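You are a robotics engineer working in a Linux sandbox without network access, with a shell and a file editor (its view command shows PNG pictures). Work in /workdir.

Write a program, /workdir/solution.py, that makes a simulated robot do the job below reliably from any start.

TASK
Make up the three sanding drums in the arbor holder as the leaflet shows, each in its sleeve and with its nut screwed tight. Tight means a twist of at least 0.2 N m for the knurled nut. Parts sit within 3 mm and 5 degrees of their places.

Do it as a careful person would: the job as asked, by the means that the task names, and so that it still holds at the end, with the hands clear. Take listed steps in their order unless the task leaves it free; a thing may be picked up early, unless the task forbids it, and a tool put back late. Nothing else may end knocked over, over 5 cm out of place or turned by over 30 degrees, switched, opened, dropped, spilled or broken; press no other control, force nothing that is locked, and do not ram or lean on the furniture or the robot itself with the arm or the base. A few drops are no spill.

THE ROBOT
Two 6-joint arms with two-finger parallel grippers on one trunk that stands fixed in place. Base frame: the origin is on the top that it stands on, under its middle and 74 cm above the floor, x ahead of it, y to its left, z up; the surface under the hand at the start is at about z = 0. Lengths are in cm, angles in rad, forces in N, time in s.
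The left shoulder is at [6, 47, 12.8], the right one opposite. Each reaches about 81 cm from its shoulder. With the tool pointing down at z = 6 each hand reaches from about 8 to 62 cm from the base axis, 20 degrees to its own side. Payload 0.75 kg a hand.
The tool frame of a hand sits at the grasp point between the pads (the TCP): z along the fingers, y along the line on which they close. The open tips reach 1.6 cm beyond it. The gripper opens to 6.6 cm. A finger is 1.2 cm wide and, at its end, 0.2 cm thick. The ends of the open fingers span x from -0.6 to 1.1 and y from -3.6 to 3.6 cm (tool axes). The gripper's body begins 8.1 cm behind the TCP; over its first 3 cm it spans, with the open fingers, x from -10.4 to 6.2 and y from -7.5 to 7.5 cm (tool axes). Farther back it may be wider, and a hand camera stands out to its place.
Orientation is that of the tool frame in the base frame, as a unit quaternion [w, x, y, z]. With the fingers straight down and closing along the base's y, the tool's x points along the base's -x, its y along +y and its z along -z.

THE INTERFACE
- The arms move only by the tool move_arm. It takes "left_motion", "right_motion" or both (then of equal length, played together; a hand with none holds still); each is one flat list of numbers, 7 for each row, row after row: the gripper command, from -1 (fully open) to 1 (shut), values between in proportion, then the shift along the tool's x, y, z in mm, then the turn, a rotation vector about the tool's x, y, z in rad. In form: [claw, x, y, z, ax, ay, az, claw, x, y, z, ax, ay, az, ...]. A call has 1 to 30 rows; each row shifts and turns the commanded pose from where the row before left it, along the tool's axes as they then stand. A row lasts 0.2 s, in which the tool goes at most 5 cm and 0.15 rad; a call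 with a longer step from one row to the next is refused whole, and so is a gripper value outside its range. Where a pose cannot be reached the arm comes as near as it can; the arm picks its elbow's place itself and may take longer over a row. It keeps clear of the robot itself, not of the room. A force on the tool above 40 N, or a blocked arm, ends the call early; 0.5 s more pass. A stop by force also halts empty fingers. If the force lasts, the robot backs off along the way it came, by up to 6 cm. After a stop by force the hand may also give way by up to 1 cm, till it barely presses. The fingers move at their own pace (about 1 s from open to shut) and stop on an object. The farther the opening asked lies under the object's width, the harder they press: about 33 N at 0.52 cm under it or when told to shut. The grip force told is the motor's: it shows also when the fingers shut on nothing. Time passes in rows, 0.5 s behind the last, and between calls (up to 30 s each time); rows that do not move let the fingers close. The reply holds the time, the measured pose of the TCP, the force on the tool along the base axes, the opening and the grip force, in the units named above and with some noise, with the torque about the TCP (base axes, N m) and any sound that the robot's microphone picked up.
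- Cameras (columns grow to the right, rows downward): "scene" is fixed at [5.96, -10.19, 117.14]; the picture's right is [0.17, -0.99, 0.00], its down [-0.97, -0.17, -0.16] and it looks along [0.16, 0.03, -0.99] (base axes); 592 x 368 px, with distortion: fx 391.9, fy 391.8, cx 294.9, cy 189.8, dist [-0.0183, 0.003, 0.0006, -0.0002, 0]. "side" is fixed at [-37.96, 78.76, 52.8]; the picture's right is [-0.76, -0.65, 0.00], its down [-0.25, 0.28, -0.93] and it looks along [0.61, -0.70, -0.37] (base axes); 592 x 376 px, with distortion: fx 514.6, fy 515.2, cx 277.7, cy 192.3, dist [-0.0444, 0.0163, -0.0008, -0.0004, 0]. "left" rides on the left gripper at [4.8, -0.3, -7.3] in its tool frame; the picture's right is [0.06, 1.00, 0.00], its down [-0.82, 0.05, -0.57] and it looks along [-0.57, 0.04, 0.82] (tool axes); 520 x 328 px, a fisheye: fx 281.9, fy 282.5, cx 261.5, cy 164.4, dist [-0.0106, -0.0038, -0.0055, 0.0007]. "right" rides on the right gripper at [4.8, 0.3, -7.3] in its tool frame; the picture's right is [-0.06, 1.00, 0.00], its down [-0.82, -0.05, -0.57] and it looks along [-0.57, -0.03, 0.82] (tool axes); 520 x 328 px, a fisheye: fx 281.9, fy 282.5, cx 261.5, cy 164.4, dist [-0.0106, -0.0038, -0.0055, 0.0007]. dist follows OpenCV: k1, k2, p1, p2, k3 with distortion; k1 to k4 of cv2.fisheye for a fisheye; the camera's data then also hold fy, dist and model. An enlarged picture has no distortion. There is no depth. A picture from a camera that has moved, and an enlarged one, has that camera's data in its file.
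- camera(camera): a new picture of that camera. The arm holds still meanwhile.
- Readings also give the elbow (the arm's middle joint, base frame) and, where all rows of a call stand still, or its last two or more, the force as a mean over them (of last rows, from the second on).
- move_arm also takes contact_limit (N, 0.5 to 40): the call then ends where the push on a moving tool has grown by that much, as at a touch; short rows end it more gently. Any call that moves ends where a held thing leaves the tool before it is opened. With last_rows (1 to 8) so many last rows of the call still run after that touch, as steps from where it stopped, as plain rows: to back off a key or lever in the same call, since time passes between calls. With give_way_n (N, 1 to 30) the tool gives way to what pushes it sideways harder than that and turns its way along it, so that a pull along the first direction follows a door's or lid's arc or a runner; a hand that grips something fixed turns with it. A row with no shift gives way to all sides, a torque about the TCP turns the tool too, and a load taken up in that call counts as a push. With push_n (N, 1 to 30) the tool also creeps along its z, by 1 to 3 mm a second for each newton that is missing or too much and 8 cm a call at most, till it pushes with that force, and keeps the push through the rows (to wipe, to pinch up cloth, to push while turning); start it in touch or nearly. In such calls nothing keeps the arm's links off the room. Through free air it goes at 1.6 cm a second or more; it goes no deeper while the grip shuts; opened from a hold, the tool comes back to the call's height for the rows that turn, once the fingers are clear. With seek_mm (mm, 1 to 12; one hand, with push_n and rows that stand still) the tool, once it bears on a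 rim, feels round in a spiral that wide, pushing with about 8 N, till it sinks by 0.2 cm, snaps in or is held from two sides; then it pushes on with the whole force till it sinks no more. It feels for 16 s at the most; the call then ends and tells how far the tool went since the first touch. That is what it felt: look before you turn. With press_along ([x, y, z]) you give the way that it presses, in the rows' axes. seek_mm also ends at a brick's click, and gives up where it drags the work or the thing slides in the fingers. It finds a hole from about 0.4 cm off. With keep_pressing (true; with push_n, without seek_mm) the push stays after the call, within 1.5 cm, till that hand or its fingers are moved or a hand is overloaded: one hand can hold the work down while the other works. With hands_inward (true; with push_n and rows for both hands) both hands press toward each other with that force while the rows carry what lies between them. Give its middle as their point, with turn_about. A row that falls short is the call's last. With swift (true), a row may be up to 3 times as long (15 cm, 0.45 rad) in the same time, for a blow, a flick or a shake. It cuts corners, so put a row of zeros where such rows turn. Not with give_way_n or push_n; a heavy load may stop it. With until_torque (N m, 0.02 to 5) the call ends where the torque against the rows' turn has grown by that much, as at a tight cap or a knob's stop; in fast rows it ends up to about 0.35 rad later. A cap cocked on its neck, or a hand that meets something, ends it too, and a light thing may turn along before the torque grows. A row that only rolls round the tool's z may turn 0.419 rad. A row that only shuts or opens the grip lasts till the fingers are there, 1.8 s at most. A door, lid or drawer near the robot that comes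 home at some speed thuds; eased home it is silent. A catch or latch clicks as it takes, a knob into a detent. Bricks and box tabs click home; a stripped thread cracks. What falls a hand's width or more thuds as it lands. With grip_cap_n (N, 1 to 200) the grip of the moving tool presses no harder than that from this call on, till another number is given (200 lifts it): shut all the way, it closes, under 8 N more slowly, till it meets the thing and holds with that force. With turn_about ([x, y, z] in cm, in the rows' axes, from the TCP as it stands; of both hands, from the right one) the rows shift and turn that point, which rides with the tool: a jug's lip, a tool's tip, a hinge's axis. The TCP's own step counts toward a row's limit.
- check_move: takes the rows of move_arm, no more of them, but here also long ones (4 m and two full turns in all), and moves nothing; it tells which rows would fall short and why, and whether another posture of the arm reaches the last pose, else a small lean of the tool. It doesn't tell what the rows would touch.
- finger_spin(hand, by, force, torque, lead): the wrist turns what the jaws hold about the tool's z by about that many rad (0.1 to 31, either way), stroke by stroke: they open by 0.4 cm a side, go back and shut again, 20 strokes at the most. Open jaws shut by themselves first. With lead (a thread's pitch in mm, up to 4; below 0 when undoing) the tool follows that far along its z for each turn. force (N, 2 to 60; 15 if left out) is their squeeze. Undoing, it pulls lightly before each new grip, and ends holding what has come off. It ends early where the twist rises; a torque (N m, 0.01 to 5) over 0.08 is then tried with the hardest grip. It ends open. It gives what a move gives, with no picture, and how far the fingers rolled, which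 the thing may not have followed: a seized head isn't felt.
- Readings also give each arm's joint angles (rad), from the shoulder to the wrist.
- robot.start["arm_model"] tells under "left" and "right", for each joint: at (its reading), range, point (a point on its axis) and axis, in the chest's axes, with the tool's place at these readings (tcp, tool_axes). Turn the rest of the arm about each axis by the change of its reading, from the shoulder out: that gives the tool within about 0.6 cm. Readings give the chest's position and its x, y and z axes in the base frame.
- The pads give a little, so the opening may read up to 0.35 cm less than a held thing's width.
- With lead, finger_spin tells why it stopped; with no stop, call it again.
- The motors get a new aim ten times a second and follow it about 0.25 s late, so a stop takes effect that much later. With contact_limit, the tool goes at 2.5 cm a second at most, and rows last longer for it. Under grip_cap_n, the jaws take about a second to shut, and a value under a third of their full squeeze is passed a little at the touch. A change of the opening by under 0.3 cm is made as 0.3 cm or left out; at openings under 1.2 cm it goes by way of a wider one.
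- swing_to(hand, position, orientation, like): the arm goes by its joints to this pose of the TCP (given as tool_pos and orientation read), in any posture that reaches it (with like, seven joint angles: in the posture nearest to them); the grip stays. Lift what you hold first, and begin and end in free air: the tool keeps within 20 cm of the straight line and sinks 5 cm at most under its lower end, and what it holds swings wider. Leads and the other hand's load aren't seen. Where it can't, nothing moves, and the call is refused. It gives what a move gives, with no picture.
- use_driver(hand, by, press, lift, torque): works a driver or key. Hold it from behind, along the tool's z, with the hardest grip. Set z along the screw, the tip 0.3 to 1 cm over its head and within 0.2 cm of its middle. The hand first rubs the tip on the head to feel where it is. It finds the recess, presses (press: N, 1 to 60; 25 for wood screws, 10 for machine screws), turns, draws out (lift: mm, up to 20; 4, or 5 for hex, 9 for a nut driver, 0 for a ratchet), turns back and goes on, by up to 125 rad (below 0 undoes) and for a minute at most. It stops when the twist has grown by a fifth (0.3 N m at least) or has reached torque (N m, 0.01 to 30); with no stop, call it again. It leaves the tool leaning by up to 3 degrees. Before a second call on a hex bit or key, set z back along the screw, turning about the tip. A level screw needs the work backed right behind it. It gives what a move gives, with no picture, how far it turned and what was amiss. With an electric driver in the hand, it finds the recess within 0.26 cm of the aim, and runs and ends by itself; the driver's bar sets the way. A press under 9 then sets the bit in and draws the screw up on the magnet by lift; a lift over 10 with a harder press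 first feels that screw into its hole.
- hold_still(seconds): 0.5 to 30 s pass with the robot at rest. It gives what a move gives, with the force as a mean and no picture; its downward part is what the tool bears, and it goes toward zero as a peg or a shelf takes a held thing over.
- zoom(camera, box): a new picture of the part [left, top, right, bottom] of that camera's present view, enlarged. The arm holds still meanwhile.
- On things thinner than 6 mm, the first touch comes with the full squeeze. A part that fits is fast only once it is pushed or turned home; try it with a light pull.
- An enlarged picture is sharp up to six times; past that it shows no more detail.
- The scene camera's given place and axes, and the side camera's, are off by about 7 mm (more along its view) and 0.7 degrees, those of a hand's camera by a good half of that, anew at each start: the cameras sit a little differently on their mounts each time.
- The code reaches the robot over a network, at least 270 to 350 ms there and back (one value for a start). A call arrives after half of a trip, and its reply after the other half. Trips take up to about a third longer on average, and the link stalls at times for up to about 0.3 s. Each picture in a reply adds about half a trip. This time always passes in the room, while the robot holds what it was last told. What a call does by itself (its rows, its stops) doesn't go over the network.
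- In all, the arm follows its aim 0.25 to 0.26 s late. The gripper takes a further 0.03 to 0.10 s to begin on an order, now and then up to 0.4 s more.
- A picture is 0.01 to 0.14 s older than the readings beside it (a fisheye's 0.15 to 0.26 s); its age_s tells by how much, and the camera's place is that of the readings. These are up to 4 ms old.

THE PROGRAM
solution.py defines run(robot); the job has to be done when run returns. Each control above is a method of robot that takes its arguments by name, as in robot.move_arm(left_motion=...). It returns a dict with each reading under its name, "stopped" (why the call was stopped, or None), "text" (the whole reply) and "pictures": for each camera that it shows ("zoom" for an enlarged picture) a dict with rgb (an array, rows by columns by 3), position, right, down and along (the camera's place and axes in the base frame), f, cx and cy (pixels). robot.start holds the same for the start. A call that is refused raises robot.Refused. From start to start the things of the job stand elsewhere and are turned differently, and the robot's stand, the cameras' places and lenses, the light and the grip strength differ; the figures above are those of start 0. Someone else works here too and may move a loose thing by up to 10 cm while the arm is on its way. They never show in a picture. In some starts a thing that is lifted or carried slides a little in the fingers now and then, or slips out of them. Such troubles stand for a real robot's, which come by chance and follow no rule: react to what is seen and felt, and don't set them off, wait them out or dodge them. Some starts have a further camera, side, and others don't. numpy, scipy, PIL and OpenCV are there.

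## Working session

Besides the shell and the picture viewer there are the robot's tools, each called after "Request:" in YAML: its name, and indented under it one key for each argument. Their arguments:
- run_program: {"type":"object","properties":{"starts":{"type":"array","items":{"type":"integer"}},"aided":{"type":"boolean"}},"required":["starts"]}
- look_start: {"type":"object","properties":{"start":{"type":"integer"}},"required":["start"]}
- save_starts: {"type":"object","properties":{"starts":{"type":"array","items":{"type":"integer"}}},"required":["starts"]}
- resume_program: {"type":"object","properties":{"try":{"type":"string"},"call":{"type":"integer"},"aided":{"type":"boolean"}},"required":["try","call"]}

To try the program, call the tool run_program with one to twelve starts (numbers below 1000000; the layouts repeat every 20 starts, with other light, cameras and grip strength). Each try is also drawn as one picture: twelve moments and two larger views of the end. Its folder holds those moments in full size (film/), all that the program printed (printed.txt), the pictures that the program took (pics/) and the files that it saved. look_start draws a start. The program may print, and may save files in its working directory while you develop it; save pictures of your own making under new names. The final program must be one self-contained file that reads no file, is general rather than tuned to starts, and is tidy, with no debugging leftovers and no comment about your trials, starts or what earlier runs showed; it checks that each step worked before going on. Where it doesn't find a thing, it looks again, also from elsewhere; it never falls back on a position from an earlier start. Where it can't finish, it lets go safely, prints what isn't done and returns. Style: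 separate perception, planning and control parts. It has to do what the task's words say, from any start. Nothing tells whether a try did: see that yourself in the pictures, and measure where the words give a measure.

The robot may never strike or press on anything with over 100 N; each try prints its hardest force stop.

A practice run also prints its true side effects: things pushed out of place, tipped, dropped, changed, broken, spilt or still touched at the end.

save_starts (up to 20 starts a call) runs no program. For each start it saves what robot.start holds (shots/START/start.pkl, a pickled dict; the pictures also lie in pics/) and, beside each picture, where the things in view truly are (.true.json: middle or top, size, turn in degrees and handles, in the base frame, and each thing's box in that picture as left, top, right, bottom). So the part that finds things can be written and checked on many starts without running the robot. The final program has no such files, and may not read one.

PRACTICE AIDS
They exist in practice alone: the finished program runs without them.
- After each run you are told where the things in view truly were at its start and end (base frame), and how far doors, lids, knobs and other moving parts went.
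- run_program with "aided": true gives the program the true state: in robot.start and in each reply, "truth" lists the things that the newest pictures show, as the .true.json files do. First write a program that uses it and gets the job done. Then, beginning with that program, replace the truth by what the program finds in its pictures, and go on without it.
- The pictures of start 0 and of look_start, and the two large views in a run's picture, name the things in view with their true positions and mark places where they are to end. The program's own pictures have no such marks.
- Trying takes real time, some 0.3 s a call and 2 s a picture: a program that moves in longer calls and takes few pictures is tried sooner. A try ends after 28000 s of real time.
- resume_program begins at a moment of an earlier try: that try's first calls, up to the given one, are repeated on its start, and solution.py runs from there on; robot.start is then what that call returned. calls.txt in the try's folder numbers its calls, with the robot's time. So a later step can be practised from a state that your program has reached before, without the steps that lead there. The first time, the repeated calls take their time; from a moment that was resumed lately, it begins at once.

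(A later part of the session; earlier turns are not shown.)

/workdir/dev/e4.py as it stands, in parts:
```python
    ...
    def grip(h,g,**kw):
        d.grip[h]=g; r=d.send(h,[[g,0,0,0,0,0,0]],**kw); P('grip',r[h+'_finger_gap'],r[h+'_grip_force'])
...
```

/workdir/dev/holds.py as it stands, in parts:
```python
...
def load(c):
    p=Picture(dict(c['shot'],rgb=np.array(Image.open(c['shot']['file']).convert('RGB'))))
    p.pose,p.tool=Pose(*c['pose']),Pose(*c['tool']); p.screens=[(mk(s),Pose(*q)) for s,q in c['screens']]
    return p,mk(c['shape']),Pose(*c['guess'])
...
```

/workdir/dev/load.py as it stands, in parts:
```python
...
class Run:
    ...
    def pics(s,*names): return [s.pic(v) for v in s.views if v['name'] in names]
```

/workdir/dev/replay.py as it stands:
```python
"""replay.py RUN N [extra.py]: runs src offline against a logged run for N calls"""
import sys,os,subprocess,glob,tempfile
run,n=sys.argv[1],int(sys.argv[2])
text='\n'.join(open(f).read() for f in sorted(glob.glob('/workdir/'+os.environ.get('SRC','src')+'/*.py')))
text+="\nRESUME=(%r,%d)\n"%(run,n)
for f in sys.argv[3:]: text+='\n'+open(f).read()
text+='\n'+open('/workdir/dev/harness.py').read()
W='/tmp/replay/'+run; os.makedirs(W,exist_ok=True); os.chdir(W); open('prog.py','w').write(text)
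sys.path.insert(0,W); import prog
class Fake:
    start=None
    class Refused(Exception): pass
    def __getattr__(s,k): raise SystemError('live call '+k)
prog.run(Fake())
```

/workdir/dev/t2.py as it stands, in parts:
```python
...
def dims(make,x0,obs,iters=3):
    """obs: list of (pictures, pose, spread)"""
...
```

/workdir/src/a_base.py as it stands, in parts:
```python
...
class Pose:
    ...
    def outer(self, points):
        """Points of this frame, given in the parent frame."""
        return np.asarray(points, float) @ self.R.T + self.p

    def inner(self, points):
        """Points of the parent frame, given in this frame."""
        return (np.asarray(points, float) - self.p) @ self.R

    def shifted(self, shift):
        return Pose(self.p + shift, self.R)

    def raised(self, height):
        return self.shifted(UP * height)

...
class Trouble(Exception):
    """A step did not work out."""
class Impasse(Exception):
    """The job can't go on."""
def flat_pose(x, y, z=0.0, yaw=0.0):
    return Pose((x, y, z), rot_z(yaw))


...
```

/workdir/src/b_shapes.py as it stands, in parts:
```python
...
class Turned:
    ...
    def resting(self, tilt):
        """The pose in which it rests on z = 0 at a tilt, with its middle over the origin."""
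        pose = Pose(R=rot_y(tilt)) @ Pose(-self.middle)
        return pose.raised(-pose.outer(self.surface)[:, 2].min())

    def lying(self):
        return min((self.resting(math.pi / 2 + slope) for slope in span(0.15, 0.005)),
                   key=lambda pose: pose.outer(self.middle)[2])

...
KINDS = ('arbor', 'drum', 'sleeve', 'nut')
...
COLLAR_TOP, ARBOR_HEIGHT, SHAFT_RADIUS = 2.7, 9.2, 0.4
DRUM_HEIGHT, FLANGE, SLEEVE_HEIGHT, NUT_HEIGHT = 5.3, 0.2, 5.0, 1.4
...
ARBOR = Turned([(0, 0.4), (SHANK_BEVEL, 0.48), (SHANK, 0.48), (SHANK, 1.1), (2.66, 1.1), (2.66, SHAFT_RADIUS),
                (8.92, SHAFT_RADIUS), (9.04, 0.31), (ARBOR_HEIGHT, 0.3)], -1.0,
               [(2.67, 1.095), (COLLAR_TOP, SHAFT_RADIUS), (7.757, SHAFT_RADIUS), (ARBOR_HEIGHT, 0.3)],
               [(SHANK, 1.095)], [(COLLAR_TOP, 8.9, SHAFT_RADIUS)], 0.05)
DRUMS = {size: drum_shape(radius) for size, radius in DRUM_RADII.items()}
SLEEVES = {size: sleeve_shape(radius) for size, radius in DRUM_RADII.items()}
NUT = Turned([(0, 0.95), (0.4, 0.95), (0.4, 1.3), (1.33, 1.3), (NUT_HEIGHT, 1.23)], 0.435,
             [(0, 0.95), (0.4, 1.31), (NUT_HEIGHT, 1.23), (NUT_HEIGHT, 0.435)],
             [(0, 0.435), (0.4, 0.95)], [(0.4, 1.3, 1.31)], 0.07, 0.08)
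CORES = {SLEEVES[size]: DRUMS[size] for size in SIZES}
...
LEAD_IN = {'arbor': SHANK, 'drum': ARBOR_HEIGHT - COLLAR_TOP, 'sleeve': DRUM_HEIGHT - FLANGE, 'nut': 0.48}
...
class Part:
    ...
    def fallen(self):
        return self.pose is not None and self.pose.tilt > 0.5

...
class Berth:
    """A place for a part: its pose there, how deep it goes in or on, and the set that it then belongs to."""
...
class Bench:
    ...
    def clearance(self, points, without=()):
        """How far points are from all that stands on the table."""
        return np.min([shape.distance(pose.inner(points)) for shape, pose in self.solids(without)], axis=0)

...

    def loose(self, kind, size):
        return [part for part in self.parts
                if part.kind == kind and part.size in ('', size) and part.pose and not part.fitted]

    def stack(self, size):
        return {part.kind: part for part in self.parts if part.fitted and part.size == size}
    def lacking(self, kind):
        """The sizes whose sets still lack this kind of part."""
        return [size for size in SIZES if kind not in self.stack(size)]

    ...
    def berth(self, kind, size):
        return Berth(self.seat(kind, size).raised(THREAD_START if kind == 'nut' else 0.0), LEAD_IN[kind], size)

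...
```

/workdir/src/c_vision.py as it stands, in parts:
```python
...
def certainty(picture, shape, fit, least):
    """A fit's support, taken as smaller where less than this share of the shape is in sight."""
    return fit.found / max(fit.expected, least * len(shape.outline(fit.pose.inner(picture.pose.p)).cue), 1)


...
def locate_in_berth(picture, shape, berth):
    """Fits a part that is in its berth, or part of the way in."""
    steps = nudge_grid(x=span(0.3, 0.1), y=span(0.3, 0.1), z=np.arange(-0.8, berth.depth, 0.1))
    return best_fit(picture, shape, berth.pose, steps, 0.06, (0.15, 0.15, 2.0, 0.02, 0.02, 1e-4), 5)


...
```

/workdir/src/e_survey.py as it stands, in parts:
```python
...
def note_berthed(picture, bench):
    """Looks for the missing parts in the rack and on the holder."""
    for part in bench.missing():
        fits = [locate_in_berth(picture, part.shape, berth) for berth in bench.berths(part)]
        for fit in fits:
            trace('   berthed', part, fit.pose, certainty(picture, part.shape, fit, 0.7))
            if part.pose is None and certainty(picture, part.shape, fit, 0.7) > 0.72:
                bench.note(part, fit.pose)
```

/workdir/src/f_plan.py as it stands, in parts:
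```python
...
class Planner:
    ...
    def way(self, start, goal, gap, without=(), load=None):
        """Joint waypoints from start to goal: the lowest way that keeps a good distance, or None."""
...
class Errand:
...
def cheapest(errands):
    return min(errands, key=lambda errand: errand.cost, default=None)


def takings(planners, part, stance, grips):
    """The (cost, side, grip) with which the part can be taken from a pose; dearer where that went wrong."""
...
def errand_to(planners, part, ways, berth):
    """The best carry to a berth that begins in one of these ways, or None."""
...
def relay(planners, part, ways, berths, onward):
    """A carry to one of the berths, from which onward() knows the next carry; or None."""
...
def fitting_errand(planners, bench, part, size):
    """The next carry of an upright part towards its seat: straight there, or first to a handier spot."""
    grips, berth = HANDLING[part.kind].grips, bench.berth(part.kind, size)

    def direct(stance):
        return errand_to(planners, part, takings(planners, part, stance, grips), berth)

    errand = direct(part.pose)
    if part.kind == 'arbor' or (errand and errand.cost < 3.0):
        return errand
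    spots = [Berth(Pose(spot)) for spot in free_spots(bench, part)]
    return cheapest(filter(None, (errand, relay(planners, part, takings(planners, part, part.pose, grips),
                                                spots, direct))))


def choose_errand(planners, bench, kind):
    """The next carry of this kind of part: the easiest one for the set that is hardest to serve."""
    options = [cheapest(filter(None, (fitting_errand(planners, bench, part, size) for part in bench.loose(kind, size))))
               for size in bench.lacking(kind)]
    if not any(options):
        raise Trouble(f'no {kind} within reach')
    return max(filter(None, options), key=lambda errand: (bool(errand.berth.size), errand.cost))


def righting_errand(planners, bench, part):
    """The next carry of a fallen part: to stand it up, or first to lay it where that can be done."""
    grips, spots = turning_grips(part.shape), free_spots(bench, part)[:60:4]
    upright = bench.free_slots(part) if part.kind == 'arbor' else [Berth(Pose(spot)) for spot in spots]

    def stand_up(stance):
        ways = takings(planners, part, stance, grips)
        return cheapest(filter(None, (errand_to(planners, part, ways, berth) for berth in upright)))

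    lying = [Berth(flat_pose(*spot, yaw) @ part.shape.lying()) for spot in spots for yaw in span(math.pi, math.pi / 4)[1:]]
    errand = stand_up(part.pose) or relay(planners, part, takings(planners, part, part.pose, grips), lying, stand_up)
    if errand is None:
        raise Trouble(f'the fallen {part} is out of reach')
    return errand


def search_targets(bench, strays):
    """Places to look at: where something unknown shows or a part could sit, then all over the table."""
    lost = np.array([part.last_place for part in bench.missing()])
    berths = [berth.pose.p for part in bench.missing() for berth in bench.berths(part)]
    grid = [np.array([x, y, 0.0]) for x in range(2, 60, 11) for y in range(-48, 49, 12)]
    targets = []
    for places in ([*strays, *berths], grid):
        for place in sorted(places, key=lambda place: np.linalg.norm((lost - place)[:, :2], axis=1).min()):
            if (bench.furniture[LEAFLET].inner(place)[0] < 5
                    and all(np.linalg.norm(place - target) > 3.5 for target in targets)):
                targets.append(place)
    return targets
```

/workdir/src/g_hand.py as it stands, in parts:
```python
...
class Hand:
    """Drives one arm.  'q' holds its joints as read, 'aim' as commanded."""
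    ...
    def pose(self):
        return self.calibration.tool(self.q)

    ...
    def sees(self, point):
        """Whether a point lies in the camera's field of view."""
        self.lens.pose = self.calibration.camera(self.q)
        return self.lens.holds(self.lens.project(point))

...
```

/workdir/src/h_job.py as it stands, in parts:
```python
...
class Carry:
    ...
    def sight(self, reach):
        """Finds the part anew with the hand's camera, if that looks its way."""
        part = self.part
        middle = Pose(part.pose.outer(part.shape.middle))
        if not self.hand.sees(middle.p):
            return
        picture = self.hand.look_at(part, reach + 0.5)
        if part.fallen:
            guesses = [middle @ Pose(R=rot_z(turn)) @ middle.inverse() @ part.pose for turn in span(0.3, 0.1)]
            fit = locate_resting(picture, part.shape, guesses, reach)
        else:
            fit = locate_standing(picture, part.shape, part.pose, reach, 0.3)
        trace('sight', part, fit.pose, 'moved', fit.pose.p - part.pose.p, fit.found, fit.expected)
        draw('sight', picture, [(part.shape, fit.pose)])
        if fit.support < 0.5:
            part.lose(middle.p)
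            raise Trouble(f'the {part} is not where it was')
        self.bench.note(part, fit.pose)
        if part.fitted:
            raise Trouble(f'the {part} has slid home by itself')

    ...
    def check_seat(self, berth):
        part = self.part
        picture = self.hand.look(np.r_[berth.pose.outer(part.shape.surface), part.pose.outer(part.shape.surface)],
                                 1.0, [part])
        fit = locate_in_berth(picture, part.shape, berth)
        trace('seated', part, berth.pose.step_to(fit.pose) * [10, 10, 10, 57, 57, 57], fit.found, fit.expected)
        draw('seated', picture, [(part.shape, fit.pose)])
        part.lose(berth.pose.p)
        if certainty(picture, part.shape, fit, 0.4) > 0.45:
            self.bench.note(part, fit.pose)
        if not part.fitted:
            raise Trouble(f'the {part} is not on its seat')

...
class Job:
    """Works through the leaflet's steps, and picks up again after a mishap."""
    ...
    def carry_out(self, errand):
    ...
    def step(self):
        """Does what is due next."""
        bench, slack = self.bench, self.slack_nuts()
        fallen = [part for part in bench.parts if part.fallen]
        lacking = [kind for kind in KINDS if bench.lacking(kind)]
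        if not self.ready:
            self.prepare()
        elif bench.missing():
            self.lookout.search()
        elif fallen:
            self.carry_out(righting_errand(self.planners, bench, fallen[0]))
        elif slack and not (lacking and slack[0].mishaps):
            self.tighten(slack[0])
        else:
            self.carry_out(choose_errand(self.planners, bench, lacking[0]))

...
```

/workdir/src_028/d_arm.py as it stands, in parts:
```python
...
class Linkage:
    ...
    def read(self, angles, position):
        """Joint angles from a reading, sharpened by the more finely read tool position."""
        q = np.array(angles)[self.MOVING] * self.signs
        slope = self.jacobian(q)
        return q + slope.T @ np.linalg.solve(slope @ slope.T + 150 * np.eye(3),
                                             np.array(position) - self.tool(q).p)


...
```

```bash
cd /workdir && python3 - <<'E'
def edit(f,*pairs):
    t=open(f).read()
    for a,b in pairs:
        assert t.count(a)==1,(f,t.count(a),a)
        t=t.replace(a,b)
    open(f,'w').write(t)
edit('/workdir/src/h_job.py',
('''        """Finds the part anew with the hand's camera, if that looks its way."""''','''        """Finds the part anew with the hand's camera; a fallen one, if the leaning hand has it in view."""'''),
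("        if not self.hand.sees(middle.p):","        if part.fallen and not self.hand.sees(middle.p):"))
E
ls dev; cat dev/load.py | head -40; ls shots | tr '\n' ' '; python3 dev/replay.py 028_start40 60; head -30 /tmp/replay/028_start40/out.txt | cut -c1-150; tail -5 /tmp/replay/028_start40/out.txt | cut -c1-200
```

```text
ba1.py
cal1.py
cal2.py
calls.py
cam.py
e1.py
e2.py
e3.py
e4.py
fit.py
harness.py
holds.py
kin.py
lib.py
load.py
moves.py
plot.py
rel.py
replay.py
resume.py
spy.py
t1.py
t10.py
t11.py
t12.py
t13.py
t14.py
t15.py
t16.py
t17.py
t18.py
t2.py
t20.py
t21.py
t22.py
t3.py
t4.py
t5.py
t6.py
t7.py
t8.py
t9.py
truth.py
tw.py
x1.py
x10.py
x11.py
x2.py
x3.py
x4.py
x5.py
x6.py
x7.py
x8.py
x9.py
yaws.py
yaws2.py
import glob,sys,pickle
from PIL import Image
sys.path.insert(0,'/workdir'); from mont import mont
def trace(*a,**k): pass
for _f in sorted(glob.glob('/workdir/src/*.py')): exec(compile(open(_f).read(),_f,'exec'))
np.set_printoptions(precision=2,suppress=True,linewidth=180)
def overlay(pic,items,sc=1,crop=None):
    im=cv2.resize(np.clip(pic.colours,0,255).astype(np.uint8),None,fx=sc,fy=sc,interpolation=cv2.INTER_CUBIC)
    for shape,pose in items:
        o=visible_outline(pic,shape,pose)
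        if not len(o.cue): continue
        e,n,f=match_edges(pic,pose,o,2); px=pic.project(pose.outer(o.points)); f&=np.linalg.norm(e-px,axis=1)<1.0
        for p,k in zip(px,f):
            x,y=((p+.5)*sc).astype(int); im[y:y+2,x:x+2]=(0,255,0) if k else (255,0,0)
    im=Image.fromarray(im)
    return im.crop(crop) if crop else im
def picture_files(d,log):
    fs=sorted((f for f in glob.glob(d+'/pics/*.png') if not f.split('/')[-1].startswith('000_')),key=lambda f:int(f.split('/')[-1].split('_')[0]))
    want=[(k+1,c) for k,e in enumerate(log) for c,p in e[3].get('pictures',{}).items() if 'file' not in p]
    old={(k+1,c):p['file'] for k,e in enumerate(log) for c,p in e[3].get('pictures',{}).items() if 'file' in p}
    return {**old,**dict(zip(want,fs[len(fs)-len(want):]))}
class Run:
    def __init__(s,name):
        s.dir=sorted(glob.glob(f'/workdir/runs/{name}'))[-1]; s.start,s.log=pickle.load(open(s.dir+'/log.pkl','rb'))
        try: s.views=pickle.load(open(s.dir+'/views.pkl','rb'))
        except FileNotFoundError: s.views=[]
        s.files=picture_files(s.dir,s.log)
    def shot(s,call,cam=None):
        ps=s.log[call-1][3]['pictures']; cam=cam or list(ps)[0]
        return dict(ps[cam],rgb=np.array(Image.open(s.files[call,cam]).convert('RGB')))
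    def pic(s,v):
        p=Picture(s.shot(v['call'],v['cam'])); p.pose=Pose(*v['pose']); p.items=[Pose(*i[2]) for i in v['items']]; p.name=v['name']; p.call=v['call']
        p.dims=[i[:2] for i in v['items']]
        if v['tool']:
            p.tool=Pose(*v['tool']); p.gap=v['gaps'][s.log[v['call']-1][2]['camera']]
            p.screens=[(Hull(finger_points(p.gap,k,FINGER[:4])),p.tool) for k in (-1,1)]
        return p
    def pics(s,*names): return [s.pic(v) for v in s.views if v['name'] in names]
0 1 10 11 12 13 14 15 16 17 18 19 2 3 4 5 6 7 8 9 e SystemError('live call '+k)
                          ^^^^^^^^^^^^^^^^^^^^^^^^^^^^^^^^^
SystemError: live call camera

[5 8s] patch 0.953 <[22.12 -6.38  0.  ] tilt 0.0 yaw 0>
[5 8s] patch 0.992 <[10.62  6.12  0.  ] tilt 0.0 yaw 0>
[5 8s] patch 0.973 <[42.6  -1.76  0.  ] tilt 0.0 yaw -3>
[6 8s] block <[22.79 -6.44 -0.52] tilt 0.0 yaw -0> 348 374
[6 8s] patch 0.952 <[22.12 -6.62  0.  ] tilt 0.0 yaw 0>
[6 8s] patch 0.985 <[10.78  6.1   0.  ] tilt 0.0 yaw -1>
[6 8s] patch 0.964 <[42.85 -1.77  0.  ] tilt 0.0 yaw -3>
[7 8s] block <[10.72  6.13 -0.  ] tilt 0.0 yaw -0> 178 178
[21 8s] found large sleeve <[  0.73 -31.72  -0.05] tilt 0.1 yaw 0> 0.975
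[21 8s] found medium sleeve <[ 25.63 -43.25  -0.12] tilt 0.0 yaw 0> 0.938
[21 8s] found small sleeve <[ 31.38 -19.45  -0.06] tilt 0.0 yaw 0> 0.885
[21 8s] found nut <[ 4.05 14.51 -0.03] tilt 0.0 yaw -0> 0.816
[21 8s] found small drum <[25.76 26.81 -0.03] tilt 0.0 yaw -0> 0.792
[21 8s] found nut <[ 19.11 -26.8   -0.02] tilt 0.0 yaw -0> 0.766
[21 8s] found large drum <[32.74  1.93  0.08] tilt 0.1 yaw 0> 0.746
[21 8s] found medium drum <[32.16 15.07  0.  ] tilt 0.0 yaw 0> 0.741
[21 8s] found nut <[ 36.37 -12.73  -0.01] tilt 0.0 yaw 0> 0.702
[23 31s]   holder 5.214 [ 4.87 -4.74 -1.37  0.42 -3.9  -1.24] 263 274
[25 36s]   holder 1.212 [ -0.7    7.62 -15.73   1.39  -2.93   0.37] 250 306
[27 42s]   holder 0.550 [-1.6  -4.37  0.4  -0.31 -0.48 -0.04] 294 312
[29 47s]   holder 0.204 [-0.61 -0.87  0.85 -0.02 -0.17  0.1 ] 184 193
[31 50s]   holder 0.117 [ 0.2   0.37 -0.67  0.1  -0.01 -0.07] 234 328
[33 54s]   holder 0.109 [-1.13 -0.38 -0.58  0.04  0.03  0.05] 187 234
[35 60s]   holder 0.081 [-0.28 -0.06  0.12  0.09 -0.14  0.06] 290 304
[37 65s]   holder 0.079 [ 0.53  0.29 -0.46  0.06  0.02  0.07] 315 352
[39 70s]   holder 0.074 [ 0.16  0.06 -0.1  -0.05  0.04  0.04] 217 289
[41 74s]   holder 0.073 [-0.03 -0.34  0.23 -0.04 -0.02  0.01] 303 334
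[41 74s] calibration left [ 1.19 -0.02  0.03] [-0.13  0.34  0.65  0.   -0.65  0.46 -3.3   1.16 -0.53] [ 0.3  -0.02 -0.06] sd [0.42 0.38 0.35]
[45 87s]   holder 5.022 [ -6.36 -12.55  -0.6   -2.69   1.3    1.51] 234 236
[47 92s]   holder 1.324 [ 1.78  2.11  7.29 -0.26  0.79  0.72] 217 295
    def __getattr__(s,k): raise SystemError('live call '+k)
                          ^^^^^^^^^^^^^^^^^^^^^^^^^^^^^^^^^
SystemError: live call camera

[60 128s] END real 15.717 cpu 16.479
```

```bash
cd /workdir && cat > dev/t23.py <<'E'
exec(open('/workdir/dev/load.py').read())
import collections
R=collections.defaultdict(list); rng=np.random.default_rng(0)
def shape_of(d):
    for k,s in [('arbor',ARBOR),('nut',NUT)]+[('drum',s) for s in DRUMS.values()]+[('sleeve',s) for s in SLEEVES.values()]:
        if abs(s.height-d[0])<.01 and abs(s.radius-d[1])<.01: return k,s
for name in sys.argv[1:]:
    r=Run(name)
    for p in r.pics('seated'):
        k,s=shape_of(p.dims[0]); pose=p.items[0].shifted(np.r_[rng.normal(0,.08,2),0])
        f=locate_in_berth(p,s,Berth(pose,LEAD_IN[k])); R['true '+k].append((certainty(p,s,f,0.7),certainty(p,s,f,0.4),p.items[0].inner(f.pose.p)[2]))
        if k=='drum':
            s2=[a for a,b in CORES.items() if b is s][0]
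            f=locate_in_berth(p,s2,Berth(pose.raised(FLANGE),LEAD_IN['sleeve'])); R['false sleeve'].append((certainty(p,s2,f,0.7),certainty(p,s2,f,0.4),0))
        if k=='sleeve':
            p.screens+= [(CORES[s],pose.raised(-FLANGE)),(ARBOR,pose.raised(-FLANGE-COLLAR_TOP))]
            f=locate_in_berth(p,NUT,Berth(pose.raised(5.1+.72),.48)); R['false nut'].append((certainty(p,NUT,f,0.7),certainty(p,NUT,f,0.4),0))
        if k=='arbor':
            for s2 in DRUMS.values():
                f=locate_in_berth(p,s2,Berth(pose.raised(COLLAR_TOP),6.5)); R['false drum'].append((certainty(p,s2,f,0.7),certainty(p,s2,f,0.4),0))
for k,v in sorted(R.items()):
    v=np.array(v); print(k,len(v),'c.7',np.percentile(v[:,0],[0,10,50,90,100]),'c.4',np.percentile(v[:,1],[0,10,50,90,100]),'dz',np.percentile(v[:,2],[0,100]))
E
time python3 dev/t23.py 028_start{15,17,18,5,40,43,44,41}
```

```text
false drum 72 c.7 [0.02 0.04 0.05 0.13 0.16] c.4 [0.02 0.04 0.06 0.13 0.16] dz [0. 0.]
false nut 24 c.7 [0.16 0.16 0.25 0.4  0.44] c.4 [0.16 0.16 0.25 0.4  0.44] dz [0. 0.]
false sleeve 24 c.7 [0.3  0.32 0.36 0.39 0.42] c.4 [0.3  0.32 0.36 0.39 0.42] dz [0. 0.]
true arbor 24 c.7 [0.82 0.86 0.9  0.93 0.95] c.4 [0.82 0.86 0.9  0.93 0.95] dz [-0.  0.]
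true drum 24 c.7 [0.77 0.81 0.84 0.87 0.89] c.4 [0.77 0.81 0.84 0.87 0.89] dz [-0.  0.]
true nut 22 c.7 [0.82 0.83 0.86 0.9  0.91] c.4 [0.82 0.83 0.86 0.9  0.91] dz [-0.03  0.08]
true sleeve 24 c.7 [0.88 0.91 0.96 0.98 0.99] c.4 [0.88 0.91 0.96 0.98 0.99] dz [-0.03  0.  ]
real	1m2.162s
user	1m0.862s
sys	0m1.936s
```

```bash
cd /workdir && sed -i 's/certainty(picture, part.shape, fit, 0.7) > 0.72/certainty(picture, part.shape, fit, 0.7) > 0.62/' src/e_survey.py && sed -i 's/if certainty(picture, part.shape, fit, 0.4) > 0.45:/if certainty(picture, part.shape, fit, 0.4) > 0.55:/' src/h_job.py && cat > dev/p1.py <<'E'
def calibrate(self):
    job=Job.last; b=job.bench; rng=np.random.default_rng(1)
    for kind in KINDS:
        for k,part in enumerate([p for p in b.parts if p.kind==kind and p.pose]):
            keep=part.pose
            for tries in range(200):
                st=part.shape.resting(math.pi) if kind=='nut' and k==0 else part.shape.lying()
                part.pose=flat_pose(*(keep.p[:2]+rng.normal(0,4,2)),0,rng.uniform(-3.14,3.14))@st
                if b.clearance(part.pose.outer(np.r_[part.shape.surface,[part.shape.middle]]),[part]).min()>0.3: break
            t=_time.process_time()
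            try: e=righting_errand(job.planners,b,part); r='%s pitch %.2f tilt %.0f cost %.1f'%(e.side,e.grip.pitch,e.berth.pose.tilt*57.3,e.cost)
            except Trouble: r='NONE room %.1f'%b.clearance(part.pose.outer(part.shape.middle),[part])
            print(part,part.pose.p[:2].round(),'tilt %.0f'%(part.pose.tilt*57.3),r,'%.1fs'%(_time.process_time()-t),flush=True)
            part.pose=keep
    raise SystemError
Hand.calibrate=calibrate
_ji=Job.__init__
def ji(s,r): Job.last=s; _ji(s,r)
Job.__init__=ji
E
(timeout 550 python3 dev/replay.py 028_start40 21 dev/p1.py > /tmp/a.txt & timeout 550 python3 dev/replay.py 028_start17 21 dev/p1.py > /tmp/b.txt; wait); grep -h tilt /tmp/a.txt /tmp/b.txt || tail -3 /tmp/replay/028_start17/out.txt
```

```text
arbor [14. 16.] tilt 96 left pitch -0.79 tilt 0 cost 2.9 0.5s
arbor [6. 6.] tilt 96 NONE room 1.8 0.4s
arbor [ 6. -5.] tilt 96 NONE room 0.7 0.8s
small drum [29. 29.] tilt 93 left pitch -1.62 tilt 93 cost 5.0 12.2s
medium drum [25. 12.] tilt 93 left pitch -0.84 tilt 0 cost 1.5 3.4s
large drum [36.  5.] tilt 93 right pitch 1.10 tilt 0 cost 1.9 1.8s
small sleeve [ 31. -14.] tilt 90 right pitch -1.57 tilt 90 cost 6.3 17.2s
medium sleeve [ 23. -43.] tilt 90 right pitch -0.63 tilt 0 cost 0.9 4.0s
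large sleeve [-10. -31.] tilt 90 right pitch -1.78 tilt 90 cost 4.0 10.0s
nut [-2. 16.] tilt 180 left pitch -2.25 tilt 90 cost 11.3 17.3s
nut [ 23. -28.] tilt 90 right pitch 1.57 tilt 90 cost 5.8 28.0s
nut [30. -5.] tilt 90 right pitch 1.57 tilt 90 cost 7.6 20.5s
arbor [20. 14.] tilt 96 NONE room 0.4 0.6s
arbor [11. -1.] tilt 96 NONE room 1.1 0.8s
arbor [21.  2.] tilt 96 NONE room 0.9 0.5s
small drum [42. 19.] tilt 93 left pitch 1.10 tilt 0 cost 1.9 2.2s
medium drum [11. 25.] tilt 93 left pitch 0.84 tilt 0 cost 0.6 4.2s
large drum [ 24. -19.] tilt 93 right pitch 1.10 tilt 0 cost 1.0 2.3s
small sleeve [ 28. -23.] tilt 90 right pitch 2.04 tilt 90 cost 5.5 17.2s
medium sleeve [ 24. -49.] tilt 90 right pitch -0.84 tilt 0 cost 0.8 4.9s
large sleeve [52. -5.] tilt 90 right pitch -0.84 tilt 0 cost 1.0 4.0s
nut [19. -5.] tilt 180 right pitch 2.51 tilt 90 cost 7.4 28.7s
nut [17.  2.] tilt 90 right pitch 1.68 tilt 90 cost 5.7 32.4s
```

```bash
cd /workdir && python3 - <<'E'
def edit(f,*pairs):
    t=open(f).read()
    for a,b in pairs:
        assert t.count(a)==1,(f,t.count(a),a)
        t=t.replace(a,b)
    open(f,'w').write(t)
t=open('src/f_plan.py').read()
a,b,c=t.index('def choose_errand'),t.index('def righting_errand'),t.index('def search_targets')
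right=t[b:c].replace('''    errand = stand_up(part.pose) or relay(planners, part, takings(planners, part, part.pose, grips), lying, stand_up)
    if errand is None:
        raise Trouble(f'the fallen {part} is out of reach')
    return errand
''','''    return stand_up(part.pose) or relay(planners, part, takings(planners, part, part.pose, grips), lying, stand_up)
''')
t=t[:a]+right+'''def choose_errand(planners, bench, kind):
    """The next carry of this kind of part: the easiest for the set that is hardest to serve; fallen parts last."""
    loose = [part for part in bench.parts if part.kind == kind and not part.fitted]
    options = [cheapest(fitting_errand(planners, bench, part, size)
                        for part in loose if part.size in ('', size) and not part.fallen)
               for size in bench.lacking(kind)]
    errand = (max(filter(None, options), key=lambda errand: (bool(errand.berth.size), errand.cost), default=None)
              or cheapest(righting_errand(planners, bench, part) for part in loose if part.fallen))
    if errand is None:
        raise Impasse(f'the arms have no way to take the {loose[0]}')
    return errand


'''+t[c:]
open('src/f_plan.py','w').write(t)
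edit('src/f_plan.py',
("    return min(errands, key=lambda errand: errand.cost, default=None)","    return min(filter(None, errands), key=lambda errand: errand.cost, default=None)"),
('''    return cheapest(filter(None, (errand, relay(planners, part, takings(planners, part, part.pose, grips),
                                                spots, direct))))''','''    return cheapest((errand, relay(planners, part, takings(planners, part, part.pose, grips), spots, direct)))'''),
("return cheapest(filter(None, (errand_to(planners, part, ways, berth) for berth in upright)))","return cheapest(errand_to(planners, part, ways, berth) for berth in upright)"))
edit('src/b_shapes.py',
('''    def loose(self, kind, size):
        return [part for part in self.parts
                if part.kind == kind and part.size in ('', size) and part.pose and not part.fitted]

''',''))
edit('src/h_job.py',
("        fallen = [part for part in bench.parts if part.fallen]\n",""),
('''        elif fallen:
            self.carry_out(righting_errand(self.planners, bench, fallen[0]))
''',''))
E
python3 build.py dev; python3 dev/replay.py 028_start40 75; tail -12 /tmp/replay/028_start40/out.txt | cut -c1-200; grep "=====" /tmp/replay/028_start40/out.txt; cp -r src src_030
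```

```text
2302 lines
t',k,name,s._old[k][0])
           ^^^^^^^^^^^^^^^^^^
AssertionError: ('replay differs at', 64, 'move_arm', 'swing_to')

  File "/tmp/replay/028_start40/prog.py", line 1512, in send
    self.note(self.robot.move_arm(**motion, **options))
              ~~~~~~~~~~~~~~~~~~~^^^^^^^^^^^^^^^^^^^^^
  File "/tmp/replay/028_start40/prog.py", line 2282, in call
    try: r=s._answer(name,kw)
           ~~~~~~~~~^^^^^^^^^
  File "/tmp/replay/028_start40/prog.py", line 2275, in _answer
    assert s._old[k][0]==name,('replay differs at',k,name,s._old[k][0])
           ^^^^^^^^^^^^^^^^^^
AssertionError: ('replay differs at', 64, 'move_arm', 'swing_to')

[64 140s] END real 22.631 cpu 23.190
[63 133s] ===== arbor large right 0.350 0.726
```

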